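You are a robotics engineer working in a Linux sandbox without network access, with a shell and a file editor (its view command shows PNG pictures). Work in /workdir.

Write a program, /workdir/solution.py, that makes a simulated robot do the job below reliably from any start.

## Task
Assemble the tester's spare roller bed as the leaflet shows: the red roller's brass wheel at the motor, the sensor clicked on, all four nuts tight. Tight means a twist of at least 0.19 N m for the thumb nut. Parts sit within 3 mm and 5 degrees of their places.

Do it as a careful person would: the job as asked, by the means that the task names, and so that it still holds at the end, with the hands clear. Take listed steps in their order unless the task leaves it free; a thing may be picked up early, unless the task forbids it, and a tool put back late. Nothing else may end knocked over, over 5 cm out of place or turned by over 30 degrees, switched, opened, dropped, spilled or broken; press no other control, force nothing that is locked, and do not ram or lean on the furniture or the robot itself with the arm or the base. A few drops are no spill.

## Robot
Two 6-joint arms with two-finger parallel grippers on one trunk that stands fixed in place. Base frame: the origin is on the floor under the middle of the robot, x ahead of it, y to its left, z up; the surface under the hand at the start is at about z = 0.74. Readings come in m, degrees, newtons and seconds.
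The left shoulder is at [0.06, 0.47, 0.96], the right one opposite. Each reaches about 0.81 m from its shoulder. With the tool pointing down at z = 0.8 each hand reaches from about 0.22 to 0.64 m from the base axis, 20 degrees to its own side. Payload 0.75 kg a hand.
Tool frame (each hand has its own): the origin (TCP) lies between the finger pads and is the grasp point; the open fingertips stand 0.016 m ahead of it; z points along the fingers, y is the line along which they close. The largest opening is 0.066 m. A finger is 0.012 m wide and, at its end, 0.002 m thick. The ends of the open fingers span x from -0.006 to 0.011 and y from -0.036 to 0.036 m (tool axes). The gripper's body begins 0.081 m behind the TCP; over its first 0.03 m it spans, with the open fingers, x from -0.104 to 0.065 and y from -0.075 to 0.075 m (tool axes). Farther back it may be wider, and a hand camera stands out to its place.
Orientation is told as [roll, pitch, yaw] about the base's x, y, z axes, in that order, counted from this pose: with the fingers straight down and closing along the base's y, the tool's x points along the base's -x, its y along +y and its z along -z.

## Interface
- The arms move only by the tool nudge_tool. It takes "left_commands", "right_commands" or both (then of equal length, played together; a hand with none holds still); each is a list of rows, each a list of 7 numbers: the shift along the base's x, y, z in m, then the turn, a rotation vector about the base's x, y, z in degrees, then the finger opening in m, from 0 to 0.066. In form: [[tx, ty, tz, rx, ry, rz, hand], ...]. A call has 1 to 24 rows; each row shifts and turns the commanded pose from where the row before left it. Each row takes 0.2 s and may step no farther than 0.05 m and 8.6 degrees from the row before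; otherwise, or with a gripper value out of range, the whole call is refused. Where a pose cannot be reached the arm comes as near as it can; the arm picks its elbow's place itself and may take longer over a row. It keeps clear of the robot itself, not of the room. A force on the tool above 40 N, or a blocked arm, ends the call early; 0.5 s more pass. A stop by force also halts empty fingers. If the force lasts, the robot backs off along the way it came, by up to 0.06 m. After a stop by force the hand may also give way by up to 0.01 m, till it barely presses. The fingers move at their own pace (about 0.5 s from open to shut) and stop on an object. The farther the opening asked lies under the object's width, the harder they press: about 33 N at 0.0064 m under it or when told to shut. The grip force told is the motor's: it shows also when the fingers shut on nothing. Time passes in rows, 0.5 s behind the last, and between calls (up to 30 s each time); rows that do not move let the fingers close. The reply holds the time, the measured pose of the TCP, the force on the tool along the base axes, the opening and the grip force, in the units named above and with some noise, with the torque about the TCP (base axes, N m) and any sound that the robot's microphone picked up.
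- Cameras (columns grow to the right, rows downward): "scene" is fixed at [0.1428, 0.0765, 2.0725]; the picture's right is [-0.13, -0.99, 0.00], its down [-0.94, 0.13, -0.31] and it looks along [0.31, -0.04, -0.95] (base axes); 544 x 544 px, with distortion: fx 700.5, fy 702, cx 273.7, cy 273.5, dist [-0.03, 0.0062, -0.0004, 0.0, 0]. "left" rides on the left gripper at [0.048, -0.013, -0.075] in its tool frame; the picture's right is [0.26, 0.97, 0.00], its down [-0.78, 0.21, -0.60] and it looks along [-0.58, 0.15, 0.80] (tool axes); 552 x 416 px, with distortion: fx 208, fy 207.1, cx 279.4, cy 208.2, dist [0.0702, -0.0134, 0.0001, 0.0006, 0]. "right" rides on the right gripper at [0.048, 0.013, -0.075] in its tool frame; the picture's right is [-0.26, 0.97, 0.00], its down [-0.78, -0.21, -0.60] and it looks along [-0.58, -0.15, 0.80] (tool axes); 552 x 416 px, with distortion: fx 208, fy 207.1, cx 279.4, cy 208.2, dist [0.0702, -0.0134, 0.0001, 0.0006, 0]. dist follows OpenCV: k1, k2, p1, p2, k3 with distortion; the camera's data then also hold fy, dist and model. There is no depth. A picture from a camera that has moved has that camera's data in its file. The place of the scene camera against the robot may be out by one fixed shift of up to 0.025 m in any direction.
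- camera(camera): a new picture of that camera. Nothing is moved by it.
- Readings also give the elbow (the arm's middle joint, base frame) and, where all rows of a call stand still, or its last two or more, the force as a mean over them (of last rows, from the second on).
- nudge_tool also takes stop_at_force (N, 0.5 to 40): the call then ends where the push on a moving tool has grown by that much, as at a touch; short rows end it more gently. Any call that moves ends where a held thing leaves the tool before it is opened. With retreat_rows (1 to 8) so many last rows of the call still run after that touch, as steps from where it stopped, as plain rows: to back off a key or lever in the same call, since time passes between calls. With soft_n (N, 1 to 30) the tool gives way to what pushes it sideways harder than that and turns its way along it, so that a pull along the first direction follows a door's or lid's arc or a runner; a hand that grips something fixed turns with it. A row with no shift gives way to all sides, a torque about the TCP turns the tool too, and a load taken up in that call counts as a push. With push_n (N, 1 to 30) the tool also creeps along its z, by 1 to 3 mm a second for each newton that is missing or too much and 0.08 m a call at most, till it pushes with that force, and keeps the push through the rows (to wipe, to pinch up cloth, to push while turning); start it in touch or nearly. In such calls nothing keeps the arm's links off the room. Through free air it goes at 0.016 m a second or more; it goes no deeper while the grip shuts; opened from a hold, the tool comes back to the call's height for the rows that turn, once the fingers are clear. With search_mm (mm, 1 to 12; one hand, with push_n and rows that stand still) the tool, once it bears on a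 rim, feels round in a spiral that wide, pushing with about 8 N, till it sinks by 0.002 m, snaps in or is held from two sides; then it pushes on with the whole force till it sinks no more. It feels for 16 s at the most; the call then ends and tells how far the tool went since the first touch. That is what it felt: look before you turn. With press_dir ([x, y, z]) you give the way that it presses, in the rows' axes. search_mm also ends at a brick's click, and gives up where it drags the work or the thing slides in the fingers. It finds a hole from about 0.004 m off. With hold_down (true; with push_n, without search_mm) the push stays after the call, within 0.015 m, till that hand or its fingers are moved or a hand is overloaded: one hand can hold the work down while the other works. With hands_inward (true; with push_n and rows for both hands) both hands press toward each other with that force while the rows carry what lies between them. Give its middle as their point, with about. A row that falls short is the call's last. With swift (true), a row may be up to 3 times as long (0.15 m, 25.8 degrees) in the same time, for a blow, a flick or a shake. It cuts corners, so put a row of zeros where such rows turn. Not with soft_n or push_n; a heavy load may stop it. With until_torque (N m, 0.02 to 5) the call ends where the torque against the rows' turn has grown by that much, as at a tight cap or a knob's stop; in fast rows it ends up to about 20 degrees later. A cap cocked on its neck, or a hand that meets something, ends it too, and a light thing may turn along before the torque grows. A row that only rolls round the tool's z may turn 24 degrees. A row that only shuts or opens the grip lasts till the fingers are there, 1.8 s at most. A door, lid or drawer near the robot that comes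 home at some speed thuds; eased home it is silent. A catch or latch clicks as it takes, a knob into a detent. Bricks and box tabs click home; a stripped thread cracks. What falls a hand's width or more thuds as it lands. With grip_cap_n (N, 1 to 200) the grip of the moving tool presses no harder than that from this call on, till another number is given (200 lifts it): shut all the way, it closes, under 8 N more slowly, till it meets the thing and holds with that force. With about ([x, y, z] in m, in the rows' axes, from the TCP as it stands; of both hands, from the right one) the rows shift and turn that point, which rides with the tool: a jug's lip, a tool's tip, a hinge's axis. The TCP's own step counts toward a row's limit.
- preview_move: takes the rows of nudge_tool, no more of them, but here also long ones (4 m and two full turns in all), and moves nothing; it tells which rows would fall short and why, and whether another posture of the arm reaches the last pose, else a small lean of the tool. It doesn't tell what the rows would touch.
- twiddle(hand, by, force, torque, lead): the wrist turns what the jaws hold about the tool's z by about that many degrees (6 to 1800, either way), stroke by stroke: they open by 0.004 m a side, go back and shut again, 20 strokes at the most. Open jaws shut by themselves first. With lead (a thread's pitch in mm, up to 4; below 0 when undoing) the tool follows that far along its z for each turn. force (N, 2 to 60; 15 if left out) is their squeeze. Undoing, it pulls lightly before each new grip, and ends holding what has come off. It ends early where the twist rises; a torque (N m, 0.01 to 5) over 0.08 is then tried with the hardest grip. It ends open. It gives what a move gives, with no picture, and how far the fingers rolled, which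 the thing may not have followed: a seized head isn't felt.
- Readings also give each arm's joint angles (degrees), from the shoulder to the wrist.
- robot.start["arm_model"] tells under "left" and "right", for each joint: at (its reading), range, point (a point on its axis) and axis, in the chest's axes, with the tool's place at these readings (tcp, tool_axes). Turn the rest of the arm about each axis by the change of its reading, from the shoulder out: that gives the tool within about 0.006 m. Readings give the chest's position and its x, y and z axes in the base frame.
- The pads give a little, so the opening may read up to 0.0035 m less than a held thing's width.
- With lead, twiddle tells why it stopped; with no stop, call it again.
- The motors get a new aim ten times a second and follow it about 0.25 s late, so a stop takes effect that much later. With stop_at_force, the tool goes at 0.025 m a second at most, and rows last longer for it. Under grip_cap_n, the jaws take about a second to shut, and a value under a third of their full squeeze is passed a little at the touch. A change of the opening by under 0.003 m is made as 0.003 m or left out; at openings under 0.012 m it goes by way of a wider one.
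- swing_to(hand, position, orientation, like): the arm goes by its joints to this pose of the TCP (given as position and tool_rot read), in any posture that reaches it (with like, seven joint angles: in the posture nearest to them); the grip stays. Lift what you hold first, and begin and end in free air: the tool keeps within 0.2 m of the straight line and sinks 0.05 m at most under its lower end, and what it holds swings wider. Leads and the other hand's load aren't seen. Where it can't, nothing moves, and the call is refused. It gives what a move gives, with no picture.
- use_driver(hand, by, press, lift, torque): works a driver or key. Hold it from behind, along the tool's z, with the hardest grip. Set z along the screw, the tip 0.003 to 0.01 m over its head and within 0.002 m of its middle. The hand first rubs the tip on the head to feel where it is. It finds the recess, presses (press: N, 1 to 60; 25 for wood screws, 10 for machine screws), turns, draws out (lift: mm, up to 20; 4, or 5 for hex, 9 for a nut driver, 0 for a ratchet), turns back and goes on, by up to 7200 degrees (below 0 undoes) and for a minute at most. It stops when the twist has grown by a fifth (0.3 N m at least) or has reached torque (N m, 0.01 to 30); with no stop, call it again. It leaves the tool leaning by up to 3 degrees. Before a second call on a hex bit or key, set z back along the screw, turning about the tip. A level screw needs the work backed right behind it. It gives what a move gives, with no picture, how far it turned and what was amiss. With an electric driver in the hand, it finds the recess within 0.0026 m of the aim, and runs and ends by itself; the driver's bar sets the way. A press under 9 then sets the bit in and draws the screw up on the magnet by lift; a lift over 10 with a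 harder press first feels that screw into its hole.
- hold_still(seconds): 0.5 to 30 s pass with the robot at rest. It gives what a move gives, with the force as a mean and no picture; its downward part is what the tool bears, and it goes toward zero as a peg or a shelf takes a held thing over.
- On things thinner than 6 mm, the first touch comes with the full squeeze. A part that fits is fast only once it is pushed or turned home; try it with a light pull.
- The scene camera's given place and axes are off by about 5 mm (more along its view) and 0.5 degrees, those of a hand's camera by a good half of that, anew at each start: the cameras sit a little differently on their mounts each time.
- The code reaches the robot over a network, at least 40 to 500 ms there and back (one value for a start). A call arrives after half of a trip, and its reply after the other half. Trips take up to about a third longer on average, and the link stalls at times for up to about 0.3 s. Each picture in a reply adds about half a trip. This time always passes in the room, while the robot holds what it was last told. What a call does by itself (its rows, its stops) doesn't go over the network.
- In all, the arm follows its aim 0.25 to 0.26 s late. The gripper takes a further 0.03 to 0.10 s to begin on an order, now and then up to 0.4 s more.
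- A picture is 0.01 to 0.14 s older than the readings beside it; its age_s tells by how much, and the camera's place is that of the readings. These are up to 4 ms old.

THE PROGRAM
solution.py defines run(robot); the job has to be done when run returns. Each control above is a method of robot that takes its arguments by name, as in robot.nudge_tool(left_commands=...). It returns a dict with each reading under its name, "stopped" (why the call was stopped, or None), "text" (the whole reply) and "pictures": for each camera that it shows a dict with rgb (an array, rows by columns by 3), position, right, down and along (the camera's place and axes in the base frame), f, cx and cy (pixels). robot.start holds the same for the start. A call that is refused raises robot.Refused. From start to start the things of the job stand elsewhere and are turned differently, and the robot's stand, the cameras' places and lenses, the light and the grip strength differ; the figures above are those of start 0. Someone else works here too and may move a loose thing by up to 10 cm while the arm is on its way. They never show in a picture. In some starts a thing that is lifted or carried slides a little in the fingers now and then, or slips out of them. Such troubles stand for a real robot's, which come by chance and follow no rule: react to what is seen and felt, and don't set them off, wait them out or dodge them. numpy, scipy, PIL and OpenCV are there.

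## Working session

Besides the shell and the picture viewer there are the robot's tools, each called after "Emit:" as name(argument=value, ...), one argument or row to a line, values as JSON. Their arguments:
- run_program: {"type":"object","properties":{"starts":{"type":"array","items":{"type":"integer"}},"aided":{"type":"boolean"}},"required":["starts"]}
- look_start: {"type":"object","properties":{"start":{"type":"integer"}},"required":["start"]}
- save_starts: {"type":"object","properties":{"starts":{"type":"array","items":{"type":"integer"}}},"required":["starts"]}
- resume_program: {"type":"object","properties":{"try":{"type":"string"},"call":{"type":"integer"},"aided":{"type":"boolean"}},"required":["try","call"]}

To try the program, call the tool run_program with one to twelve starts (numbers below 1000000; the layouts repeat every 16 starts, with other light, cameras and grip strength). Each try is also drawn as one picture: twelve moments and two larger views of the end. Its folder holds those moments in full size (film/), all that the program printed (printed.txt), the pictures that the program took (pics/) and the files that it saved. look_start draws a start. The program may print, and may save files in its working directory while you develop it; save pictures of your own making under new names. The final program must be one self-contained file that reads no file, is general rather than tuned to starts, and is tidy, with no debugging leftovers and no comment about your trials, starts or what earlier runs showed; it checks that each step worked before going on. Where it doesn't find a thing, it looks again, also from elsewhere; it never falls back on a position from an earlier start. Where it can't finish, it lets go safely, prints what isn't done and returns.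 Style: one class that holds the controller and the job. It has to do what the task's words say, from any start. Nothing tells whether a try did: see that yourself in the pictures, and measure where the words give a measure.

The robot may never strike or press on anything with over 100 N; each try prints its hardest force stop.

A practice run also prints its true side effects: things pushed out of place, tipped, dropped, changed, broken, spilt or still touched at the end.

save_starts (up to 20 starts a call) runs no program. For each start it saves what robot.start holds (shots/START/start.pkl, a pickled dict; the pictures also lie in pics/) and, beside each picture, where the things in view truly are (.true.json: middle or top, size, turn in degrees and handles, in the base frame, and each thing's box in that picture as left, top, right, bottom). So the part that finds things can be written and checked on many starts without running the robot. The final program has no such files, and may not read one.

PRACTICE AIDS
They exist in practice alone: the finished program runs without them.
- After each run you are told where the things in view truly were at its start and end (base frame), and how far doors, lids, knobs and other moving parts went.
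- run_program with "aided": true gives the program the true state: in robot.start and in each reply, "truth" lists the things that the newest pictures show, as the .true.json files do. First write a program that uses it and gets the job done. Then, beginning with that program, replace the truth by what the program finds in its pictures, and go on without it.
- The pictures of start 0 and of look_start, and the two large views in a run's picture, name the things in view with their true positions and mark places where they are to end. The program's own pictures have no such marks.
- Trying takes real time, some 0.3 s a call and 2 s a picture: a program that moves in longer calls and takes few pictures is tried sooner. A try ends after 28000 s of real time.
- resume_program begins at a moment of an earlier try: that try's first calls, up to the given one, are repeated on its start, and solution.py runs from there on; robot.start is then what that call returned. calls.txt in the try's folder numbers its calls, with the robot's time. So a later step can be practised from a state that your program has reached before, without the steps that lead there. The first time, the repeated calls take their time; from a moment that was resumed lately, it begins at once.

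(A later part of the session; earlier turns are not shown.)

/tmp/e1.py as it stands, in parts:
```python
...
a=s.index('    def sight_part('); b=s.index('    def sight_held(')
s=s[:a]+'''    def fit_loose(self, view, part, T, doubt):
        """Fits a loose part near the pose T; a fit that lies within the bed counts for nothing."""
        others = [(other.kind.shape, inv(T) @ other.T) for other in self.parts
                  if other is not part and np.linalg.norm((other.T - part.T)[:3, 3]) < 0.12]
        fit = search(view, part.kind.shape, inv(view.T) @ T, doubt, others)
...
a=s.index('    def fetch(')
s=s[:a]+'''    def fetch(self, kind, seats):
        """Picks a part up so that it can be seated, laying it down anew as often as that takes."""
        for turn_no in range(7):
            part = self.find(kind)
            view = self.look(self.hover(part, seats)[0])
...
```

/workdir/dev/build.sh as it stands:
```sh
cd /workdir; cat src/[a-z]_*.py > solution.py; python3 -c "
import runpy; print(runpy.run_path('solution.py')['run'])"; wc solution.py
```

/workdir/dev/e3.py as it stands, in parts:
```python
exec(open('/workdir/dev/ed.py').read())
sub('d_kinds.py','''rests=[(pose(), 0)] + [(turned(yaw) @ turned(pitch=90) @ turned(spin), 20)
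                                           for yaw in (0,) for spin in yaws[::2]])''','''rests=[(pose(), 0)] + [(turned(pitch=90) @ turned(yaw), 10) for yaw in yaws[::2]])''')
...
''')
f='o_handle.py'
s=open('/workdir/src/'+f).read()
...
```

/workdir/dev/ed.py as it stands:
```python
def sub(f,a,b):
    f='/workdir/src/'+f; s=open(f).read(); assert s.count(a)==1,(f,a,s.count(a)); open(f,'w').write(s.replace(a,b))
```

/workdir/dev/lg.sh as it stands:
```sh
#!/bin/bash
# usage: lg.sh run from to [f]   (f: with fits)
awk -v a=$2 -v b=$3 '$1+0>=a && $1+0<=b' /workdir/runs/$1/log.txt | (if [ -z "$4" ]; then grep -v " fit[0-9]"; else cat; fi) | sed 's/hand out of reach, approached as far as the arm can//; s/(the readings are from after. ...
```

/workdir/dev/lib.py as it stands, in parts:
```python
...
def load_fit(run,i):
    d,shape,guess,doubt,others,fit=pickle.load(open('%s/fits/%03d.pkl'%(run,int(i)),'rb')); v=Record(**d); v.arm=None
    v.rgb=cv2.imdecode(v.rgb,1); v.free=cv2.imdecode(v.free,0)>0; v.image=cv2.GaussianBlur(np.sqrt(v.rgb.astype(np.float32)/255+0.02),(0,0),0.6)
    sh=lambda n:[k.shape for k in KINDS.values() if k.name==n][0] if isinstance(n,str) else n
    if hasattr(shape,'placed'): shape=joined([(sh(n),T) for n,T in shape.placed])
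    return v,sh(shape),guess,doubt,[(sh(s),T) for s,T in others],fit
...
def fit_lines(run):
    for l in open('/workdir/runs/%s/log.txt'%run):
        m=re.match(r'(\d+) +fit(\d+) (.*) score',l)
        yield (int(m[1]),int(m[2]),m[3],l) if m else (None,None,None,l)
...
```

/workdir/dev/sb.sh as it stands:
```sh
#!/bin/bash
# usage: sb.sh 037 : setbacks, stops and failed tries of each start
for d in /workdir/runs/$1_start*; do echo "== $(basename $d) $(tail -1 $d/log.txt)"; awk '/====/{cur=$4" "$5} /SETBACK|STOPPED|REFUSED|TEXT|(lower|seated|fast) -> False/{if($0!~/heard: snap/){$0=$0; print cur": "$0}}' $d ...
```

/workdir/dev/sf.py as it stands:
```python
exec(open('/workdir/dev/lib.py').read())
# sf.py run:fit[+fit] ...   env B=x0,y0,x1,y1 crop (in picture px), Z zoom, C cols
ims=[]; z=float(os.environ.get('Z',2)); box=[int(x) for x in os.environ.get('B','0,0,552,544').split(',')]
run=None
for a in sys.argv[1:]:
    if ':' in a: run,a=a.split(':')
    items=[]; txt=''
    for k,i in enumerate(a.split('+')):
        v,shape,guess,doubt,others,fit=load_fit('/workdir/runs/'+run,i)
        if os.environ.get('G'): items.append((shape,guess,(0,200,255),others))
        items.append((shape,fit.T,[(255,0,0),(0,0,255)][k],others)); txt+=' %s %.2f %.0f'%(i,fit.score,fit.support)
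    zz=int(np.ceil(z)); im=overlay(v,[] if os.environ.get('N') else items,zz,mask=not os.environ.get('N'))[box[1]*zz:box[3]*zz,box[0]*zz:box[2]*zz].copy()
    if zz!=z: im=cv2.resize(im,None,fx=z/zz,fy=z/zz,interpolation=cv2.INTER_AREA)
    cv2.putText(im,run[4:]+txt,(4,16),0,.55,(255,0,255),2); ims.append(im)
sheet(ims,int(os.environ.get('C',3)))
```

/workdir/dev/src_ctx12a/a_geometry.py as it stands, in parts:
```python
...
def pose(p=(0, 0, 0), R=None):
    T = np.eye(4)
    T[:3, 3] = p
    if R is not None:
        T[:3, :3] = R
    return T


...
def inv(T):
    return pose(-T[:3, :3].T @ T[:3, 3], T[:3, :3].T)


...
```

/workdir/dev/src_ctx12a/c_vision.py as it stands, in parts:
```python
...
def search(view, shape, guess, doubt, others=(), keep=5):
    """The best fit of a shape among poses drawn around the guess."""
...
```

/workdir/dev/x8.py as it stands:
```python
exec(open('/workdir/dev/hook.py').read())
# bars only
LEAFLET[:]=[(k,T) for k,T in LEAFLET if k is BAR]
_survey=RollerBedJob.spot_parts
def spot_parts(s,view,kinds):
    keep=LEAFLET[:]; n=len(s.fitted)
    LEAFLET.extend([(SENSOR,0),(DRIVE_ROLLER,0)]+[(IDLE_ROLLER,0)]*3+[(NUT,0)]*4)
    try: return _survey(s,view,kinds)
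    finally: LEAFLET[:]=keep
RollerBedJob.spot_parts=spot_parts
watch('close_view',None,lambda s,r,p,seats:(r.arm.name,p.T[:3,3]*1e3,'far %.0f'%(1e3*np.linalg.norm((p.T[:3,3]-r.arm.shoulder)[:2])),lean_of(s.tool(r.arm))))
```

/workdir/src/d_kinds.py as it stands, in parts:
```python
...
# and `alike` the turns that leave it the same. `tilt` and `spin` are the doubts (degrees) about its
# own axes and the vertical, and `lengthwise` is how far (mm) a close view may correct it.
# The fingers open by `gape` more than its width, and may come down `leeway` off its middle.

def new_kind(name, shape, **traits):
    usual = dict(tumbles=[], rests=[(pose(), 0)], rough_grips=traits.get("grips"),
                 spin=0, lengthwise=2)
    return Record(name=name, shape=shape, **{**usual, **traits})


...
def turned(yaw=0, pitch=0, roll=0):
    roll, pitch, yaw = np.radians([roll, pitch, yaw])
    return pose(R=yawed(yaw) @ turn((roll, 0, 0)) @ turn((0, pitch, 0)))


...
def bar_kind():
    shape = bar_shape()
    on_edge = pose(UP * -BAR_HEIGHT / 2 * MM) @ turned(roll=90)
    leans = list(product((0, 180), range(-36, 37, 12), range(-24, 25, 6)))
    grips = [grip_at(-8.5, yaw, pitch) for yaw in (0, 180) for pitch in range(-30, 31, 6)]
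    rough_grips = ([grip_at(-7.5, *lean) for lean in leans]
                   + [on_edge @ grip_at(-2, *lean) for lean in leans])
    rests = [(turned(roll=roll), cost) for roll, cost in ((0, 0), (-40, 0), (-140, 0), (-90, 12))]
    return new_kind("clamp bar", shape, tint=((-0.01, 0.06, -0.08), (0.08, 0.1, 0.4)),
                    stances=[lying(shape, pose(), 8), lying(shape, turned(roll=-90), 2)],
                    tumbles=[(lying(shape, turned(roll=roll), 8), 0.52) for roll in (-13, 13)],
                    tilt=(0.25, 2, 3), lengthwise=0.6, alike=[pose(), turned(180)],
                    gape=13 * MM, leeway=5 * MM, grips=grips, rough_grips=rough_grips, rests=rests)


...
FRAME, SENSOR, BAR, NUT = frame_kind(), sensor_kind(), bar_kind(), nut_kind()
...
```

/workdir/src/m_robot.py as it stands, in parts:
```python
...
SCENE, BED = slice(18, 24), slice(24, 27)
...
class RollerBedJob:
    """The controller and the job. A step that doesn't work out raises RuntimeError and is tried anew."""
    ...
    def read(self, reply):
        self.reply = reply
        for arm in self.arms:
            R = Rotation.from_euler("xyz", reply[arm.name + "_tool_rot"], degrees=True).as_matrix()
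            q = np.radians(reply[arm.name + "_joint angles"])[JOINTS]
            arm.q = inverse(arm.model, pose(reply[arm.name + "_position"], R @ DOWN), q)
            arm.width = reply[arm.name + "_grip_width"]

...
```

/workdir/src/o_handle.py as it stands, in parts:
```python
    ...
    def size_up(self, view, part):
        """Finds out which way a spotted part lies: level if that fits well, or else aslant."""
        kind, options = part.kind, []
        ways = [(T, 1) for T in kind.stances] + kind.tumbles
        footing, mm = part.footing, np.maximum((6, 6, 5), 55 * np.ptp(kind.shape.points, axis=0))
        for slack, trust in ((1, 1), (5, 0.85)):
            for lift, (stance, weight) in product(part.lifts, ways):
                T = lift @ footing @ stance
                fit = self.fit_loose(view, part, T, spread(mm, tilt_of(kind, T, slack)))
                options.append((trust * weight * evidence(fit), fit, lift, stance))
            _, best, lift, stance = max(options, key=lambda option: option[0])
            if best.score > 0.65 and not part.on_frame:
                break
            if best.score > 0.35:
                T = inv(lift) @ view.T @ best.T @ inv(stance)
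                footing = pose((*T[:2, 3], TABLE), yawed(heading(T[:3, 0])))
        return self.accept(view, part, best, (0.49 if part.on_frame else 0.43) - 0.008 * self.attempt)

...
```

```bash
cd /workdir; cat > dev/t81.py <<'EOF'
exec(open('/workdir/dev/lib.py').read())
from multiprocessing import Pool
jobs=[]
for run in sorted(glob.glob('/workdir/runs/04[3-68]_*')):
    name=os.path.basename(run)
    if not os.path.exists(run+'/log.txt'): continue
    L=list(fit_lines(name)); i=0
    while i<len(L):
        n,k,what,l=L[i]
        if what=='clamp bar':
            j=i
            while j<len(L) and L[j][0]==n and L[j][2]==what: j+=1
            if j-i==8: jobs.append((run,n,k))
            i=j
        else: i+=1
def one(a):
    run,n,k=a; v,shape,guess,doubt,others,fit=load_fit(run,k); out=[]
    for tx in (0.5,0.25):
        BAR.tilt=(tx,2,3)
        j=RollerBedJob.__new__(RollerBedJob); j.parts=[]; j.fitted=[]; j.attempt=0; j.misses=[]; j.state=np.zeros(27); j.state[BED]=5,5,0
        T=v.T@guess; p=Record(kind=BAR,T=T,footing=T@inv(BAR.stances[0]),lifts=[pose()],on_frame=False)
        try: r=j.size_up(v,p); out.append('%s z%.0f tilt %.0f'%(r,p.T[2,3]*1e3,np.degrees(np.arccos(min(1,p.T[2,2])))))
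        except RuntimeError: out.append('refused')
    return os.path.basename(run),n,(T[:2,3]*1e3).round(),out
with Pool(2) as P:
    for r in P.imap(one,jobs): print(*r)
EOF
time python3 dev/t81.py
```

```text
043_start109 187 [ 626. -370.] ['True z764 tilt 8', 'True z758 tilt 2']
043_start109 227 [ 412. -446.] ['True z750 tilt 7', 'True z752 tilt 0']
043_start111 277 [ 320. -286.] ['True z748 tilt 5', 'True z748 tilt 3']
043_start112 171 [ 584. -236.] ['True z764 tilt 4', 'True z764 tilt 0']
043_start112 223 [ 436. -416.] ['True z750 tilt 7', 'True z752 tilt 0']
043_start115 234 [ 348. -418.] ['True z750 tilt 7', 'True z752 tilt 0']
043_start115 245 [ 302. -456.] ['True z751 tilt 8', 'True z752 tilt 0']
043_start122 236 [ 340. -298.] ['True z747 tilt 6', 'True z747 tilt 3']
043_start122 247 [ 340. -298.] ['True z750 tilt 7', 'True z749 tilt 3']
043_start124 220 [ 644. -226.] ['True z752 tilt 1', 'True z752 tilt 1']
043_start124 239 [ 300. -262.] ['True z749 tilt 7', 'True z751 tilt 0']
043_start124 252 [ 300. -262.] ['True z747 tilt 6', 'True z746 tilt 3']
043_start124 265 [ 300. -262.] ['True z750 tilt 6', 'True z750 tilt 4']
046_start108 111 [ 644. -216.] ['True z752 tilt 0', 'True z752 tilt 0']
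046_start108 130 [ 338. -414.] ['True z749 tilt 7', 'True z751 tilt 0']
046_start124 84 [ 626. -228.] ['True z751 tilt 0', 'True z751 tilt 0']
046_start124 125 [ 478. -418.] ['True z750 tilt 6', 'True z751 tilt 0']
048_start111 144 [ 320. -288.] ['True z747 tilt 5', 'True z746 tilt 3']
048_start205 60 [ 622. -390.] ['True z765 tilt 6', 'True z765 tilt 6']
048_start207 89 [ 678. -226.] ['True z748 tilt 90', 'True z747 tilt 90']
048_start207 99 [ 694. -260.] ['True z745 tilt 99', 'True z748 tilt 90']
048_start207 110 [ 694. -260.] ['True z745 tilt 100', 'True z748 tilt 90']
048_start207 128 [ 688. -262.] ['True z747 tilt 90', 'True z747 tilt 90']
048_start207 141 [ 702. -290.] ['True z748 tilt 90', 'True z748 tilt 90']
048_start207 200 [ 318. -164.] ['True z745 tilt 83', 'True z747 tilt 90']
048_start207 221 [ 310. -292.] ['True z749 tilt 7', 'True z749 tilt 3']
048_start25 161 [ 318. -360.] ['True z749 tilt 7', 'True z749 tilt 4']
048_start28 62 [ 642. -216.] ['True z752 tilt 0', 'True z752 tilt 0']
048_start28 106 [ 322. -420.] ['True z750 tilt 7', 'True z747 tilt 2']
048_start31 77 [ 682. -230.] ['True z749 tilt 90', 'True z749 tilt 90']
048_start31 87 [ 682. -228.] ['True z750 tilt 90', 'True z750 tilt 90']
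048_start31 176 [ 502. -122.] ['True z763 tilt 12', 'True z759 tilt 11']
048_start31 188 [ 680. -226.] ['True z746 tilt 99', 'True z751 tilt 90']
048_start31 204 [ 692. -264.] ['True z746 tilt 100', 'True z749 tilt 90']
048_start31 224 [ 320. -294.] ['True z747 tilt 90', 'True z747 tilt 90']
048_start31 243 [ 318. -170.] ['True z749 tilt 7', 'True z750 tilt 0']
048_start41 185 [ 322. -348.] ['True z746 tilt 7', 'False z745 tilt 4']
048_start42 68 [ 584. -442.] ['True z763 tilt 0', 'True z763 tilt 0']
048_start42 98 [ 324. -156.] ['True z746 tilt 8', 'True z748 tilt 0']
048_start42 153 [ 324. -282.] ['True z746 tilt 6', 'True z747 tilt 3']
048_start42 168 [ 322. -282.] ['True z747 tilt 6', 'True z747 tilt 3']
048_start42 183 [ 324. -280.] ['True z746 tilt 6', 'True z746 tilt 3']
048_start42 220 [ 318. -282.] ['True z747 tilt 7', 'True z748 tilt 2']
048_start42 235 [ 318. -282.] ['True z747 tilt 6', 'True z747 tilt 3']
048_start44 91 [ 640. -222.] ['True z752 tilt 0', 'True z752 tilt 0']
048_start44 111 [ 320. -416.] ['True z748 tilt 8', 'True z751 tilt 0']
real	3m22.883s
user	5m38.025s
sys	0m34.024s
```

```bash
cd /workdir; cat > /tmp/e.py <<'EOF'
import sys; sys.path.insert(0,'dev')
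from ed import sub
sub('o_handle.py','if best.score > 0.65 and not part.on_frame:','if best.score > kind.good_fit and not part.on_frame:')
sub('d_kinds.py','spin=0, lengthwise=2)','spin=0, lengthwise=2, good_fit=0.65)')
sub('d_kinds.py','lengthwise=0.6, alike=[pose(), turned(180)],','lengthwise=0.6, good_fit=0.55, alike=[pose(), turned(180)],')
sub('d_kinds.py','''# own axes and the vertical, and `lengthwise` is how far (mm) a close view may correct it.
''','''# own axes and the vertical, `lengthwise` is how far (mm) a close view may correct it, and a level
# pose with a score of `good_fit` is believed at once.
''')
EOF
python3 /tmp/e.py; sed -i 's/for tx in (0.5,0.25)/for tx in (0.25,)/' dev/t81.py; python3 dev/t81.py | awk '{printf "%s:%s %s %s %s %s | ", substr($1,1,3) "/" substr($1,10), $2, $(NF-3), $(NF-2), $(NF-1), $NF}' | tr -d "[]'" | fold -w 220
```

```text
043/109:187 True z758 tilt 2 | 043/109:227 True z752 tilt 0 | 043/111:277 True z751 tilt 0 | 043/112:171 True z764 tilt 0 | 043/112:223 True z752 tilt 0 | 043/115:234 True z752 tilt 0 | 043/115:245 True z752 tilt 0 | 043
/122:236 True z751 tilt 1 | 043/122:247 True z751 tilt 1 | 043/124:220 True z752 tilt 1 | 043/124:239 True z751 tilt 0 | 043/124:252 True z751 tilt 1 | 043/124:265 True z751 tilt 1 | 046/108:111 True z752 tilt 0 | 046/10
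8:130 True z751 tilt 0 | 046/124:84 True z751 tilt 0 | 046/124:125 True z751 tilt 0 | 048/111:144 True z747 tilt 1 | 048/205:60 True z765 tilt 6 | 048/207:89 True z747 tilt 90 | 048/207:99 True z748 tilt 90 | 048/207:110
 True z748 tilt 90 | 048/207:128 True z747 tilt 90 | 048/207:141 True z748 tilt 90 | 048/207:200 True z747 tilt 90 | 048/207:221 True z750 tilt 0 | 048/25:161 True z751 tilt 0 | 048/28:62 True z752 tilt 0 | 048/28:106 Tr
ue z747 tilt 2 | 048/31:77 True z749 tilt 90 | 048/31:87 True z750 tilt 90 | 048/31:176 True z759 tilt 11 | 048/31:188 True z751 tilt 90 | 048/31:204 True z749 tilt 90 | 048/31:224 True z747 tilt 90 | 048/31:243 True z75
0 tilt 0 | 048/41:185 True z751 tilt 1 | 048/42:68 True z763 tilt 0 | 048/42:98 True z748 tilt 0 | 048/42:153 True z751 tilt 0 | 048/42:168 True z751 tilt 0 | 048/42:183 True z751 tilt 0 | 048/42:220 True z748 tilt 2 | 0
48/42:235 True z751 tilt 0 | 048/44:91 True z752 tilt 0 | 048/44:111 True z751 tilt 0 | 
```

```bash
cd /workdir; sh dev/build.sh; awk 'length>105' solution.py; cp -r src dev/src_ctx12b; echo "watch('close_on',None,lambda s,r,a,g:(r,a.width))" >> dev/x8.py; echo "exec(open('/workdir/dev/x8.py').read())" > solution.py
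```

```text
<function run at 0x7f520dc598a0>
 1832 10678 86951 solution.py
```

Emit:
run_program(
  starts=[207,31,47,217,25,41,57,26,42,44],
  aided=true,
)

```text
start 207: the program ran to its end; ended at 413 s after 192 calls; force stops 0; side effects: none; picture: runs/049_start207/film.png
truly, at the start (base frame, m): roller bed frame middle [0.466, -0.052, 0.77], turned 86.0 degrees; drive roller middle [0.569, 0.203, 0.759], turned -98.0 degrees; idle roller middle [0.575, 0.299, 0.759], turned -98.0 degrees; idle roller middle [0.568, 0.251, 0.759], turned -98.0 degrees; idle roller middle [0.555, 0.156, 0.759], turned -98.0 degrees; clamp bar middle [0.58, -0.335, 0.758], turned -90.0 degrees; clamp bar middle [0.675, -0.229, 0.748], turned -92.0 degrees; speed sensor middle [0.525, -0.441, 0.756], turned 116.0 degrees; thumb nut middle [0.515, -0.233, 0.751], turned 90.0 degrees; thumb nut middle [0.493, -0.285, 0.751], turned 90.0 degrees; thumb nut middle [0.539, -0.323, 0.751], turned -146.0 degrees; thumb nut middle [0.357, -0.366, 0.747], turned 138.0 degrees; roller tray middle [0.565, 0.226, 0.748], turned -98.0 degrees; clamp tray middle [0.56, -0.335, 0.746], turned -90.0 degrees
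truly, at the end (base frame, m): roller bed frame middle [0.308, -0.004, 0.77], turned 90.0 degrees; drive roller middle [0.569, 0.203, 0.759], turned -98.0 degrees; idle roller middle [0.575, 0.299, 0.759], turned -98.0 degrees; idle roller middle [0.568, 0.251, 0.759], turned -98.0 degrees; idle roller middle [0.555, 0.156, 0.759], turned -98.0 degrees; clamp bar middle [0.265, -0.005, 0.786], turned -90.0 degrees; clamp bar middle [0.388, -0.005, 0.786], turned 90.0 degrees; speed sensor middle [0.525, -0.441, 0.756], turned 116.0 degrees; thumb nut middle [0.515, -0.233, 0.751], turned 90.0 degrees; thumb nut middle [0.493, -0.285, 0.751], turned 90.0 degrees; thumb nut middle [0.539, -0.323, 0.751], turned -146.0 degrees; thumb nut middle [0.357, -0.366, 0.747], turned 138.0 degrees; playmat middle [0.536, 0.462, 0.76], its own corners [[0.465, 0.556, 0.745], [0.482, 0.379, 0.746], [0.608, 0.367, 0.778], [0.596, 0.556, 0.745]], 29% lying open; mat tray middle [0.535, 0.465, 0.757], turned -90.0 degrees; clamp tray middle [0.56, -0.335, 0.746], turned -90.0 degrees
The roller bed is assembled.

start 31: the program ran to its end; ended at 404 s after 181 calls; force stops 0; side effects: none; picture: runs/049_start31/film.png
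truly, at the start (base frame, m): roller bed frame middle [0.466, -0.052, 0.77], turned 86.0 degrees; drive roller middle [0.569, 0.202, 0.759], turned -98.0 degrees; idle roller middle [0.575, 0.299, 0.759], turned -98.0 degrees; idle roller middle [0.568, 0.251, 0.759], turned -98.0 degrees; idle roller middle [0.555, 0.156, 0.759], turned -98.0 degrees; clamp bar middle [0.58, -0.335, 0.758], turned -90.0 degrees; clamp bar middle [0.675, -0.23, 0.748], turned -92.0 degrees; speed sensor middle [0.525, -0.441, 0.756], turned 116.0 degrees; thumb nut middle [0.515, -0.233, 0.751], turned 90.0 degrees; thumb nut middle [0.493, -0.285, 0.751], turned 90.0 degrees; thumb nut middle [0.539, -0.323, 0.751], turned -146.0 degrees; thumb nut middle [0.357, -0.366, 0.747], turned 138.0 degrees; clamp tray middle [0.56, -0.335, 0.746], turned -90.0 degrees; roller tray middle [0.565, 0.226, 0.748], turned -98.0 degrees
truly, at the end (base frame, m): roller bed frame middle [0.311, -0.006, 0.77], turned 90.0 degrees; drive roller middle [0.569, 0.202, 0.759], turned -98.0 degrees; idle roller middle [0.575, 0.299, 0.759], turned -98.0 degrees; idle roller middle [0.568, 0.251, 0.759], turned -98.0 degrees; idle roller middle [0.555, 0.156, 0.759], turned -98.0 degrees; clamp bar middle [0.268, -0.005, 0.786], turned -90.0 degrees; clamp bar middle [0.391, -0.005, 0.786], turned 90.0 degrees; speed sensor middle [0.525, -0.441, 0.756], turned 116.0 degrees; thumb nut middle [0.515, -0.233, 0.751], turned 90.0 degrees; thumb nut middle [0.493, -0.285, 0.751], turned 90.0 degrees; thumb nut middle [0.539, -0.323, 0.751], turned -146.0 degrees; thumb nut middle [0.357, -0.366, 0.747], turned 138.0 degrees; playmat middle [0.536, 0.462, 0.76], its own corners [[0.465, 0.556, 0.745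], [0.483, 0.378, 0.746], [0.608, 0.367, 0.778], [0.596, 0.556, 0.745]], 29% lying open; mat tray middle [0.535, 0.465, 0.757], turned -90.0 degrees; clamp tray middle [0.56, -0.335, 0.746], turned -90.0 degrees
The roller bed is assembled.

start 47: the program ran to its end; ended at 398 s after 189 calls; force stops 0; side effects: none; picture: runs/049_start47/film.png
truly, at the start (base frame, m): roller bed frame middle [0.466, -0.052, 0.77], turned 86.0 degrees; drive roller middle [0.569, 0.202, 0.759], turned -98.0 degrees; idle roller middle [0.575, 0.299, 0.759], turned -98.0 degrees; idle roller middle [0.568, 0.251, 0.759], turned -98.0 degrees; idle roller middle [0.555, 0.156, 0.759], turned -98.0 degrees; clamp bar middle [0.58, -0.335, 0.758], turned -90.0 degrees; clamp bar middle [0.675, -0.23, 0.748], turned -92.0 degrees; speed sensor middle [0.525, -0.441, 0.756], turned 116.0 degrees; thumb nut middle [0.515, -0.233, 0.751], turned 90.0 degrees; thumb nut middle [0.493, -0.285, 0.751], turned 90.0 degrees; thumb nut middle [0.539, -0.323, 0.751], turned -146.0 degrees; thumb nut middle [0.357, -0.366, 0.747], turned 138.0 degrees; roller tray middle [0.565, 0.226, 0.748], turned -98.0 degrees
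truly, at the end (base frame, m): roller bed frame middle [0.309, -0.005, 0.77], turned 90.0 degrees; drive roller middle [0.569, 0.202, 0.759], turned -98.0 degrees; idle roller middle [0.575, 0.299, 0.759], turned -98.0 degrees; idle roller middle [0.568, 0.251, 0.759], turned -98.0 degrees; idle roller middle [0.555, 0.156, 0.759], turned -98.0 degrees; clamp bar middle [0.266, -0.005, 0.786], turned -90.0 degrees; clamp bar middle [0.389, -0.005, 0.786], turned -90.0 degrees; speed sensor middle [0.525, -0.441, 0.756], turned 116.0 degrees; thumb nut middle [0.515, -0.233, 0.751], turned 90.0 degrees; thumb nut middle [0.493, -0.285, 0.751], turned 90.0 degrees; thumb nut middle [0.539, -0.323, 0.751], turned -146.0 degrees; thumb nut middle [0.357, -0.366, 0.747], turned 138.0 degrees; playmat middle [0.536, 0.462, 0.76], its own corners [[0.465, 0.556, 0.745], [0.483, 0.378, 0.746], [0.608, 0.367, 0.778], [0.596, 0.556, 0.745]], 29% lying open; mat tray middle [0.535, 0.465, 0.757], turned -90.0 degrees; clamp tray middle [0.56, -0.335, 0.746], turned -90.0 degrees
The roller bed is assembled.

start 217: the program ran to its end; ended at 341 s after 145 calls; force stops 0; side effects: none; picture: runs/049_start217/film.png
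truly, at the start (base frame, m): roller bed frame middle [0.572, -0.105, 0.77], turned -97.0 degrees; drive roller middle [0.522, 0.128, 0.759], turned -93.0 degrees; idle roller middle [0.518, 0.225, 0.759], turned -93.0 degrees; idle roller middle [0.516, 0.177, 0.759], turned -93.0 degrees; idle roller middle [0.512, 0.081, 0.759], turned -93.0 degrees; clamp bar middle [0.58, -0.385, 0.758], turned -90.0 degrees; clamp bar middle [0.654, -0.367, 0.755], turned 90.0 degrees; speed sensor middle [0.38, -0.456, 0.752], turned 153.0 degrees; thumb nut middle [0.515, -0.283, 0.751], turned 90.0 degrees; thumb nut middle [0.493, -0.335, 0.751], turned 90.0 degrees; thumb nut middle [0.437, -0.359, 0.747], turned -6.0 degrees; thumb nut middle [0.518, -0.485, 0.751], turned 159.0 degrees; clamp tray middle [0.56, -0.385, 0.746], turned -90.0 degrees; roller tray middle [0.515, 0.152, 0.748], turned -93.0 degrees
truly, at the end (base frame, m): roller bed frame middle [0.347, -0.078, 0.77], turned -90.0 degrees; drive roller middle [0.522, 0.128, 0.759], turned -93.0 degrees; idle roller middle [0.518, 0.225, 0.759], turned -93.0 degrees; idle roller middle [0.516, 0.177, 0.759], turned -93.0 degrees; idle roller middle [0.512, 0.081, 0.759], turned -93.0 degrees; clamp bar middle [0.391, -0.078, 0.786], turned -90.0 degrees; clamp bar middle [0.267, -0.078, 0.786], turned 90.0 degrees; speed sensor middle [0.38, -0.456, 0.752], turned 153.0 degrees; thumb nut middle [0.515, -0.283, 0.751], turned 90.0 degrees; thumb nut middle [0.493, -0.335, 0.751], turned 90.0 degrees; thumb nut middle [0.437, -0.359, 0.747], turned -6.0 degrees; thumb nut middle [0.519, -0.485, 0.751], turned 159.0 degrees; yellow plug middle [0.245, 0.627, 0.746], turned 0.0 degrees; red plug middle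 [0.345, 0.632, 0.746], turned 0.0 degrees; playmat middle [0.536, 0.412, 0.76], its own corners [[0.465, 0.506, 0.745], [0.483, 0.328, 0.746], [0.608, 0.317, 0.778], [0.596, 0.506, 0.745]], 29% lying open; mat tray middle [0.535, 0.415, 0.757], turned -90.0 degrees
The roller bed is assembled.

start 25: the program ran to its end; ended at 261 s after 136 calls; force stops 0; side effects: none; picture: runs/049_start25/film.png
truly, at the start (base frame, m): roller bed frame middle [0.572, -0.105, 0.77], turned -97.0 degrees; drive roller middle [0.522, 0.128, 0.759], turned -93.0 degrees; idle roller middle [0.518, 0.225, 0.759], turned -93.0 degrees; idle roller middle [0.516, 0.177, 0.759], turned -93.0 degrees; idle roller middle [0.512, 0.081, 0.759], turned -93.0 degrees; clamp bar middle [0.58, -0.385, 0.758], turned -90.0 degrees; clamp bar middle [0.654, -0.367, 0.755], turned 90.0 degrees; speed sensor middle [0.38, -0.456, 0.752], turned 153.0 degrees; thumb nut middle [0.515, -0.283, 0.751], turned 90.0 degrees; thumb nut middle [0.493, -0.335, 0.751], turned 90.0 degrees; thumb nut middle [0.437, -0.359, 0.747], turned -6.0 degrees; thumb nut middle [0.518, -0.485, 0.751], turned 159.0 degrees; roller tray middle [0.515, 0.152, 0.748], turned -93.0 degrees; clamp tray middle [0.56, -0.385, 0.746], turned -90.0 degrees
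truly, at the end (base frame, m): roller bed frame middle [0.352, -0.079, 0.77], turned -91.0 degrees; drive roller middle [0.522, 0.128, 0.759], turned -93.0 degrees; idle roller middle [0.518, 0.225, 0.759], turned -93.0 degrees; idle roller middle [0.516, 0.177, 0.759], turned -93.0 degrees; idle roller middle [0.512, 0.081, 0.759], turned -93.0 degrees; clamp bar middle [0.395, -0.08, 0.786], turned -91.0 degrees; clamp bar middle [0.273, -0.077, 0.786], turned 89.0 degrees; speed sensor middle [0.38, -0.456, 0.752], turned 153.0 degrees; thumb nut middle [0.514, -0.283, 0.751], turned 90.0 degrees; thumb nut middle [0.492, -0.335, 0.751], turned 90.0 degrees; thumb nut middle [0.437, -0.359, 0.747], turned -6.0 degrees; thumb nut middle [0.517, -0.485, 0.751], turned 159.0 degrees; red plug middle [0.345, 0.632, 0.746], turned 0.0 degrees; playmat middle [0.536, 0.412, 0.76], its own corners [[0.465, 0.506, 0.745], [0.483, 0.328, 0.746], [0.608, 0.317, 0.778], [0.596, 0.506, 0.745]], 29% lying open; mat tray middle [0.535, 0.415, 0.757], turned -90.0 degrees; clamp tray middle [0.559, -0.385, 0.746], turned -90.0 degrees
The roller bed is assembled.

start 41: the program ran to its end; ended at 281 s after 135 calls; force stops 0; side effects: none; picture: runs/049_start41/film.png
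truly, at the start (base frame, m): roller bed frame middle [0.572, -0.105, 0.77], turned -97.0 degrees; drive roller middle [0.522, 0.128, 0.759], turned -93.0 degrees; idle roller middle [0.518, 0.225, 0.759], turned -93.0 degrees; idle roller middle [0.516, 0.177, 0.759], turned -93.0 degrees; idle roller middle [0.512, 0.081, 0.759], turned -93.0 degrees; clamp bar middle [0.58, -0.385, 0.758], turned -90.0 degrees; clamp bar middle [0.654, -0.367, 0.755], turned 90.0 degrees; speed sensor middle [0.38, -0.456, 0.752], turned 153.0 degrees; thumb nut middle [0.515, -0.283, 0.751], turned 90.0 degrees; thumb nut middle [0.493, -0.335, 0.751], turned 90.0 degrees; thumb nut middle [0.437, -0.359, 0.747], turned -6.0 degrees; thumb nut middle [0.518, -0.485, 0.751], turned 159.0 degrees; clamp tray middle [0.56, -0.385, 0.746], turned -90.0 degrees; roller tray middle [0.515, 0.152, 0.748], turned -93.0 degrees
truly, at the end (base frame, m): roller bed frame middle [0.349, -0.079, 0.77], turned -91.0 degrees; drive roller middle [0.522, 0.128, 0.759], turned -93.0 degrees; idle roller middle [0.518, 0.225, 0.759], turned -93.0 degrees; idle roller middle [0.516, 0.177, 0.759], turned -93.0 degrees; idle roller middle [0.512, 0.081, 0.759], turned -93.0 degrees; clamp bar middle [0.392, -0.078, 0.786], turned -91.0 degrees; clamp bar middle [0.269, -0.078, 0.786], turned 89.0 degrees; speed sensor middle [0.38, -0.456, 0.752], turned 153.0 degrees; thumb nut middle [0.515, -0.283, 0.751], turned 90.0 degrees; thumb nut middle [0.493, -0.335, 0.751], turned 90.0 degrees; thumb nut middle [0.437, -0.359, 0.747], turned -6.0 degrees; thumb nut middle [0.518, -0.485, 0.751], turned 159.0 degrees; playmat middle [0.536, 0.412, 0.76], its own corners [[0.465, 0.506, 0.745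], [0.483, 0.328, 0.746], [0.608, 0.317, 0.778], [0.596, 0.506, 0.745]], 29% lying open; mat tray middle [0.535, 0.415, 0.757], turned -90.0 degrees; clamp tray middle [0.56, -0.385, 0.746], turned -90.0 degrees
The roller bed is assembled.

start 57: the program ran to its end; ended at 512 s after 215 calls; force stops 0; side effects: none; picture: runs/049_start57/film.png
truly, at the start (base frame, m): roller bed frame middle [0.572, -0.105, 0.77], turned -97.0 degrees; drive roller middle [0.522, 0.128, 0.759], turned -93.0 degrees; idle roller middle [0.518, 0.225, 0.759], turned -93.0 degrees; idle roller middle [0.516, 0.177, 0.759], turned -93.0 degrees; idle roller middle [0.512, 0.081, 0.759], turned -93.0 degrees; clamp bar middle [0.58, -0.385, 0.758], turned -90.0 degrees; clamp bar middle [0.654, -0.367, 0.755], turned 90.0 degrees; speed sensor middle [0.38, -0.456, 0.752], turned 153.0 degrees; thumb nut middle [0.515, -0.283, 0.751], turned 90.0 degrees; thumb nut middle [0.493, -0.335, 0.751], turned 90.0 degrees; thumb nut middle [0.437, -0.359, 0.747], turned -6.0 degrees; thumb nut middle [0.518, -0.485, 0.751], turned 159.0 degrees; roller tray middle [0.515, 0.152, 0.748], turned -93.0 degrees; clamp tray middle [0.56, -0.385, 0.746], turned -90.0 degrees
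truly, at the end (base frame, m): roller bed frame middle [0.347, -0.076, 0.77], turned -90.0 degrees; drive roller middle [0.522, 0.128, 0.759], turned -93.0 degrees; idle roller middle [0.518, 0.225, 0.759], turned -93.0 degrees; idle roller middle [0.516, 0.177, 0.759], turned -93.0 degrees; idle roller middle [0.512, 0.081, 0.759], turned -93.0 degrees; clamp bar middle [0.39, -0.076, 0.786], turned -90.0 degrees; clamp bar middle [0.266, -0.077, 0.786], turned -90.0 degrees; speed sensor middle [0.38, -0.456, 0.752], turned 153.0 degrees; thumb nut middle [0.514, -0.283, 0.751], turned 90.0 degrees; thumb nut middle [0.491, -0.335, 0.751], turned 90.0 degrees; thumb nut middle [0.437, -0.359, 0.747], turned -6.0 degrees; thumb nut middle [0.516, -0.485, 0.751], turned 159.0 degrees; yellow plug middle [0.245, 0.627, 0.746], turned 0.0 degrees; red plug middle [0.345, 0.632, 0.746], turned 0.0 degrees; playmat middle [0.536, 0.412, 0.76], its own corners [[0.465, 0.506, 0.745], [0.483, 0.328, 0.746], [0.608, 0.317, 0.778], [0.596, 0.506, 0.745]], 29% lying open; mat tray middle [0.535, 0.415, 0.757], turned -90.0 degrees
The roller bed is assembled.

start 26: the program ran to its end; ended at 365 s after 184 calls; force stops 0; side effects: none; picture: runs/049_start26/film.png
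truly, at the start (base frame, m): roller bed frame middle [0.576, -0.051, 0.77], turned 17.0 degrees; drive roller middle [0.546, 0.183, 0.759], turned -93.0 degrees; idle roller middle [0.543, 0.28, 0.759], turned -93.0 degrees; idle roller middle [0.54, 0.232, 0.759], turned -93.0 degrees; idle roller middle [0.535, 0.136, 0.759], turned -93.0 degrees; clamp bar middle [0.577, -0.447, 0.758], turned -88.0 degrees; clamp bar middle [0.67, -0.346, 0.757], turned -72.0 degrees; speed sensor middle [0.375, -0.423, 0.752], turned 63.0 degrees; thumb nut middle [0.515, -0.233, 0.751], turned 90.0 degrees; thumb nut middle [0.493, -0.285, 0.751], turned 90.0 degrees; thumb nut middle [0.436, -0.352, 0.747], turned -28.0 degrees; thumb nut middle [0.471, -0.412, 0.751], turned 68.0 degrees; clamp tray middle [0.56, -0.335, 0.746], turned -90.0 degrees; roller tray middle [0.539, 0.207, 0.748], turned -93.0 degrees
truly, at the end (base frame, m): roller bed frame middle [0.352, -0.019, 0.77], turned -1.0 degrees; drive roller middle [0.546, 0.183, 0.759], turned -93.0 degrees; idle roller middle [0.543, 0.28, 0.759], turned -93.0 degrees; idle roller middle [0.54, 0.232, 0.759], turned -93.0 degrees; idle roller middle [0.535, 0.136, 0.759], turned -93.0 degrees; clamp bar middle [0.354, 0.024, 0.786], turned 179.0 degrees; clamp bar middle [0.35, -0.099, 0.786], turned -1.0 degrees; speed sensor middle [0.375, -0.423, 0.752], turned 63.0 degrees; thumb nut middle [0.515, -0.233, 0.751], turned 90.0 degrees; thumb nut middle [0.493, -0.285, 0.751], turned 90.0 degrees; thumb nut middle [0.436, -0.352, 0.747], turned -28.0 degrees; thumb nut middle [0.471, -0.412, 0.751], turned 68.0 degrees; playmat middle [0.536, 0.462, 0.76], its own corners [[0.465, 0.556, 0.745], [0.483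, 0.378, 0.746], [0.608, 0.367, 0.778], [0.596, 0.556, 0.745]], 29% lying open; mat tray middle [0.535, 0.465, 0.757], turned -90.0 degrees; clamp tray middle [0.56, -0.335, 0.746], turned -90.0 degrees
The roller bed is assembled.

start 42: the program ran to its end; ended at 439 s after 186 calls; force stops 0; side effects: none; picture: runs/049_start42/film.png
truly, at the start (base frame, m): roller bed frame middle [0.576, -0.051, 0.77], turned 17.0 degrees; drive roller middle [0.546, 0.184, 0.759], turned -93.0 degrees; idle roller middle [0.542, 0.28, 0.759], turned -93.0 degrees; idle roller middle [0.54, 0.232, 0.759], turned -93.0 degrees; idle roller middle [0.535, 0.136, 0.759], turned -93.0 degrees; clamp bar middle [0.577, -0.447, 0.758], turned -88.0 degrees; clamp bar middle [0.67, -0.345, 0.757], turned -72.0 degrees; speed sensor middle [0.375, -0.423, 0.752], turned 63.0 degrees; thumb nut middle [0.515, -0.233, 0.751], turned 90.0 degrees; thumb nut middle [0.493, -0.285, 0.751], turned 90.0 degrees; thumb nut middle [0.436, -0.352, 0.747], turned -28.0 degrees; thumb nut middle [0.471, -0.412, 0.751], turned 68.0 degrees; clamp tray middle [0.56, -0.335, 0.746], turned -90.0 degrees; roller tray middle [0.539, 0.207, 0.748], turned -93.0 degrees
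truly, at the end (base frame, m): roller bed frame middle [0.354, -0.012, 0.77], turned -1.0 degrees; drive roller middle [0.546, 0.184, 0.759], turned -93.0 degrees; idle roller middle [0.542, 0.28, 0.759], turned -93.0 degrees; idle roller middle [0.54, 0.232, 0.759], turned -93.0 degrees; idle roller middle [0.535, 0.136, 0.759], turned -93.0 degrees; clamp bar middle [0.356, 0.031, 0.786], turned -1.0 degrees; clamp bar middle [0.352, -0.092, 0.786], turned 179.0 degrees; speed sensor middle [0.375, -0.423, 0.752], turned 63.0 degrees; thumb nut middle [0.515, -0.233, 0.751], turned 90.0 degrees; thumb nut middle [0.493, -0.285, 0.751], turned 90.0 degrees; thumb nut middle [0.436, -0.352, 0.747], turned -28.0 degrees; thumb nut middle [0.471, -0.412, 0.751], turned 68.0 degrees; playmat middle [0.536, 0.462, 0.76], its own corners [[0.465, 0.556, 0.745], [0.482, 0.379, 0.746], [0.608, 0.367, 0.778], [0.596, 0.556, 0.745]], 29% lying open; mat tray middle [0.535, 0.465, 0.757], turned -90.0 degrees; clamp tray middle [0.56, -0.335, 0.746], turned -90.0 degrees; roller tray middle [0.539, 0.207, 0.748], turned -93.0 degrees
The roller bed is assembled.

start 44: the program ran to its end; ended at 315 s after 142 calls; force stops 0; side effects: none; picture: runs/049_start44/film.png
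truly, at the start (base frame, m): roller bed frame middle [0.537, 0.038, 0.77], turned 10.0 degrees; drive roller middle [0.561, 0.272, 0.759], turned -93.0 degrees; idle roller middle [0.559, 0.368, 0.759], turned -93.0 degrees; idle roller middle [0.556, 0.321, 0.759], turned -93.0 degrees; idle roller middle [0.551, 0.225, 0.759], turned -93.0 degrees; clamp bar middle [0.517, -0.296, 0.758], turned -75.0 degrees; clamp bar middle [0.633, -0.231, 0.746], turned 87.0 degrees; speed sensor middle [0.307, -0.311, 0.752], turned 171.0 degrees; thumb nut middle [0.465, -0.133, 0.751], turned 90.0 degrees; thumb nut middle [0.443, -0.185, 0.751], turned 90.0 degrees; thumb nut middle [0.309, -0.236, 0.747], turned 48.0 degrees; thumb nut middle [0.362, -0.24, 0.747], turned 172.0 degrees; clamp tray middle [0.51, -0.235, 0.746], turned -90.0 degrees; roller tray middle [0.555, 0.296, 0.748], turned -93.0 degrees
truly, at the end (base frame, m): roller bed frame middle [0.365, 0.011, 0.77], turned 0.0 degrees; drive roller middle [0.561, 0.272, 0.759], turned -93.0 degrees; idle roller middle [0.559, 0.368, 0.759], turned -93.0 degrees; idle roller middle [0.556, 0.321, 0.759], turned -93.0 degrees; idle roller middle [0.551, 0.225, 0.759], turned -93.0 degrees; clamp bar middle [0.367, 0.054, 0.786], turned 180.0 degrees; clamp bar middle [0.365, -0.068, 0.786], turned 0.0 degrees; speed sensor middle [0.307, -0.311, 0.752], turned 171.0 degrees; thumb nut middle [0.465, -0.133, 0.751], turned 90.0 degrees; thumb nut middle [0.443, -0.185, 0.751], turned 90.0 degrees; thumb nut middle [0.309, -0.236, 0.747], turned 48.0 degrees; thumb nut middle [0.362, -0.24, 0.747], turned 172.0 degrees; playmat middle [0.486, 0.562, 0.76], its own corners [[0.415, 0.656, 0.745], [0.433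, 0.478, 0.746], [0.558, 0.467, 0.778], [0.546, 0.656, 0.745]], 29% lying open; mat tray middle [0.485, 0.565, 0.757], turned -90.0 degrees; roller tray middle [0.555, 0.296, 0.748], turned -93.0 degrees; clamp tray middle [0.51, -0.235, 0.746], turned -90.0 degrees
The roller bed is assembled.
```

```bash
cd /workdir; sh dev/build.sh >/dev/null; H=8 W=130 dev/sb.sh 049; for s in 57 26 42; do echo "=== $s"; grep -E "slide|SETBACK|STOPPED|pick r|close_on|free_place" runs/049_start$s/log.txt | sed 's/(the readings are.*//; s/  */ /g' | cut -c1-110 | tail -n +3; done
```

```text
== 049_start207 END t412 real 718 cpu 79
== 049_start217 END t340 real 544 cpu 52
== 049_start25 END t260 real 483 cpu 53
clamp bar: 74 lower -> False [ 1.77 0.37 7.7 0.39 -0.31 -1.32]
== 049_start26 END t365 real 655 cpu 71
clamp bar: 77 aim_at : the frame isn't where it was seen
clamp bar: 128 sight_part : the clamp bar has moved
== 049_start31 END t404 real 696 cpu 83
t55 : 42 STOPPED stopped in row 4 (right hand): the arm was blocked ['persist', 'bring_frame_near', 'pull_frame', 'send']
clamp bar: 126 accept : the clamp bar isn't where it was seen
== 049_start41 END t280 real 479 cpu 51
clamp bar: 116 lower -> False [ 2.06 2.89 7.1 0.63 -0.32 0.09]
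== 049_start42 END t438 real 682 cpu 59
clamp bar: 82 aim_at : the frame isn't where it was seen
== 049_start44 END t314 real 514 cpu 56
== 049_start47 END t398 real 655 cpu 77
clamp bar: 132 sight_part : the clamp bar has moved
== 049_start57 END t511 real 785 cpu 76
clamp bar: 98 sight_part : the clamp bar has moved
clamp bar: 113 sight_part : the clamp bar has moved
clamp bar: 128 sight_part : the clamp bar has moved
=== 57
95 pick right [ 664.94 -360.34 757.28] tilt 1 lean 16 roll 12 yaw -88
98 SETBACK in sight_part : the clamp bar has moved
110 pick right [ 664.78 -359.97 752. ] tilt 1 lean 18 roll 12 yaw -88
113 SETBACK in sight_part : the clamp bar has moved
125 pick right [ 664.11 -360.63 756.69] tilt 1 lean 16 roll 12 yaw -88
128 SETBACK in sight_part : the clamp bar has moved
163 pick right [ 665.74 -363.79 760.03] tilt 13 lean 11 roll 11 yaw -90
170 close_on -> True 0.0155
171 free_place -> [ 0.29 -0.34 0.76] lean 24 roll 24 yaw 120
187 pick right [ 278.77 -336.73 749.63] tilt 1 lean 5 roll -0 yaw 120
192 close_on -> True 0.0152
=== 26
77 SETBACK in aim_at : the frame isn't where it was seen
80 free_place -> [ 0.4 -0.26 0.76] lean 6 roll 0 yaw 90
94 pick right [ 402.55 -258.13 749.11] tilt 1 lean 7 roll -0 yaw 90
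99 close_on -> True 0.0151
125 pick right [ 673.06 -345.37 758.66] tilt 3 lean 12 roll 12 yaw -73
128 SETBACK in sight_part : the clamp bar has moved
136 pick right [ 673.41 -345.5 763.24] tilt 14 lean 13 roll -11 yaw 105
141 close_on -> True 0.016
142 free_place -> [ 0.29 -0.26 0.76] lean 27 roll -24 yaw -65
155 pick right [ 277.58 -259.64 749.65] tilt 1 lean 5 roll -0 yaw 119
161 close_on -> True 0.0151
=== 42
82 SETBACK in aim_at : the frame isn't where it was seen
85 free_place -> [ 0.32 -0.16 0.76] lean 12 roll 0 yaw 0
101 pick right [ 321.91 -158.96 748.15] tilt 0 lean 12 roll 0 yaw -0
106 close_on -> True 0.0153
130 pick right [ 674.55 -344.5 763.78] tilt 13 lean 14 roll -11 yaw 105
140 close_on -> True 0.0153
141 free_place -> [ 0.32 -0.27 0.76] lean 26 roll -24 yaw 25
155 pick right [ 323.66 -280.21 750.18] tilt 1 lean 1 roll -0 yaw 28
162 close_on -> True 0.0153
```

```bash
cd /workdir; grep -h -B2 "has moved" runs/049_start{57,26,47}/log.txt | grep -v SETB | cut -c1-110; dev/lg.sh 049_start26 64 78 f | cut -c1-120;  dev/lg.sh 049_start42 78 83 f | cut -c1-120; dev/lg.sh 049_start31 123 127 f | cut -c1-120
```

```text
98    fit33 clamp bar score 0.63 sup 100 [-0.26 -0.18 -2.1  -0.14  1.59 -0.14]
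98   accept -> False 0.63 [ 664.22 -370.92  754.19] tilt 2
--
113    fit40 clamp bar score 0.63 sup 98 [-0.27 -0.17 -1.8  -0.14  1.58 -0.14]
113   accept -> False 0.63 [ 664.22 -370.62  753.91] tilt 3
--
128    fit47 clamp bar score 0.64 sup 101 [-0.27 -0.55 -1.88 -0.14  1.45 -0.13]
128   accept -> False 0.64 [ 664.3  -371.08  754.1 ] tilt 3
--
128    fit45 clamp bar score 0.48 sup 74 [-0.19 -0.76 -1.62 -0.1   1.4  -0.08]
128   accept -> False 0.48 [ 677.02 -354.54  755.87] tilt 2
--
132    fit51 clamp bar score 0.63 sup 87 [ 0.02  0.35  0.55  0.17 -0.05 -0.33]
132   accept -> False 0.63 [ 300.4  -303.33  747.72] tilt 89
64 fit17 clamp bar score 0.69 sup 149 [ 0.07 -0.38 0.07 -0.12 0.09 -0.01]
64 sidestep -> 0
66 fit18 clamp bar score 0.86 sup 133 [ 0.02 1.19 1.37 -0.1 0.86 -0.09]
70 close_on -> True 0.0151
71 pick -> 0.0151 [-0.21 0. 1.65 -0.1 0.13 -0.02]
72 fit19 clamp bar score 0.67 sup 76 [ 0.01 0.09 -0.27 -0.13 -0.34 -0.25]
75 fit20 clamp bar score 0.67 sup 76 [ 0.23 -0.14 -2.21 -0.25 -0.56 -0.14]
75 fit21 frame score 0.43 sup 173 [-2.76 -1.57 1.32 -0.15 -0.05 0.43]
77 fit22 clamp bar score 0.68 sup 77 [ 0.26 -0.11 -1.89 -0.05 -0.35 -0.24]
77 fit23 frame score 0.38 sup 138 [ 0.07 -0.56 0.63 -0.03 -0.02 0.16]
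77 SETBACK in aim_at : the frame isn't where it was seen
77 recover t157
78 close_on -> True 0.0153
79 pick -> 0.0153 [-1.27 0. -2.08 0.31 0.05 -0.13]
80 fit19 clamp bar score 0.72 sup 55 [-0.25 -0.01 -1.15 -0.1 0.48 0.07]
82 fit20 clamp bar score 0.67 sup 51 [-0.16 -0.03 -0.65 -0.13 0.19 -0.04]
82 fit21 frame score 0.42 sup 129 [-5.84 -3.76 -0.01 -0.11 0.2 0.01]
82 SETBACK in aim_at : the frame isn't where it was seen
82 recover t210
123 pick right [ 318.44 -296. 747.73] tilt 90 lean 12 roll 12 yaw 31
124 fit58 clamp bar score 0.85 sup 148 [-0.02 0.21 -0.05 0.03 0.01 -0.08]
124 sidestep -> 0
126 fit59 clamp bar score 0.01 sup 2 [ 0. -0.02 -0. -0. -0.1 -0.04]
126 SETBACK in accept : the clamp bar isn't where it was seen
126 recover t303
```

```bash
cd /workdir; cat > /tmp/q.py <<'EOF'
import glob,re,numpy as np
S={}
for f in glob.glob('/workdir/runs/04[34]_*/log.txt'):
    cur=None; n=-1
    for l in open(f):
        m=re.search(r'fit_part ==== (\w+ ?[a-z]*)',l)
        if m: cur=m[1].strip()
        m=re.search(r'frame score (\S+) sup (\d+)',l)
        if m and cur: S.setdefault(cur,[]).append((float(m[1]),int(m[2]),f.split('/')[3][9:]))
for k,v in S.items(): print(k,len(v),np.percentile([a[0] for a in v],[1,5,25,50]),sorted(v)[:6])
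EOF
python3 /tmp/q.py; B=0,0,552,416 Z=1.4 C=2 python3 dev/sf.py 049_start26:23 049_start42:21
```

```text
sensor 28 [0.6127 0.62   0.6575 0.715 ] [(0.61, 290, '122'), (0.62, 296, '115'), (0.62, 307, '112'), (0.63, 301, '119'), (0.64, 202, '122'), (0.65, 210, '112')]
red roller 48 [0.4894 0.54   0.6    0.62  ] [(0.48, 165, '112'), (0.5, 150, '114'), (0.54, 198, '113'), (0.54, 579, '122'), (0.55, 204, '121'), (0.57, 183, '114')]
idle roller 146 [0.4735 0.5025 0.59   0.64  ] [(0.46, 111, '122'), (0.46, 459, '122'), (0.49, 162, '122'), (0.5, 108, '122'), (0.5, 159, '110'), (0.5, 198, '114')]
clamp bar 107 [0.4212 0.48   0.535  0.61  ] [(0.4, 612, '112'), (0.42, 535, '112'), (0.44, 663, '119'), (0.45, 572, '119'), (0.46, 714, '110'), (0.48, 253, '112')]
thumb nut 146 [0.4545 0.4825 0.55   0.6   ] [(0.45, 131, '112'), (0.45, 132, '112'), (0.46, 131, '110'), (0.46, 135, '110'), (0.46, 138, '122'), (0.46, 246, '112')]
```

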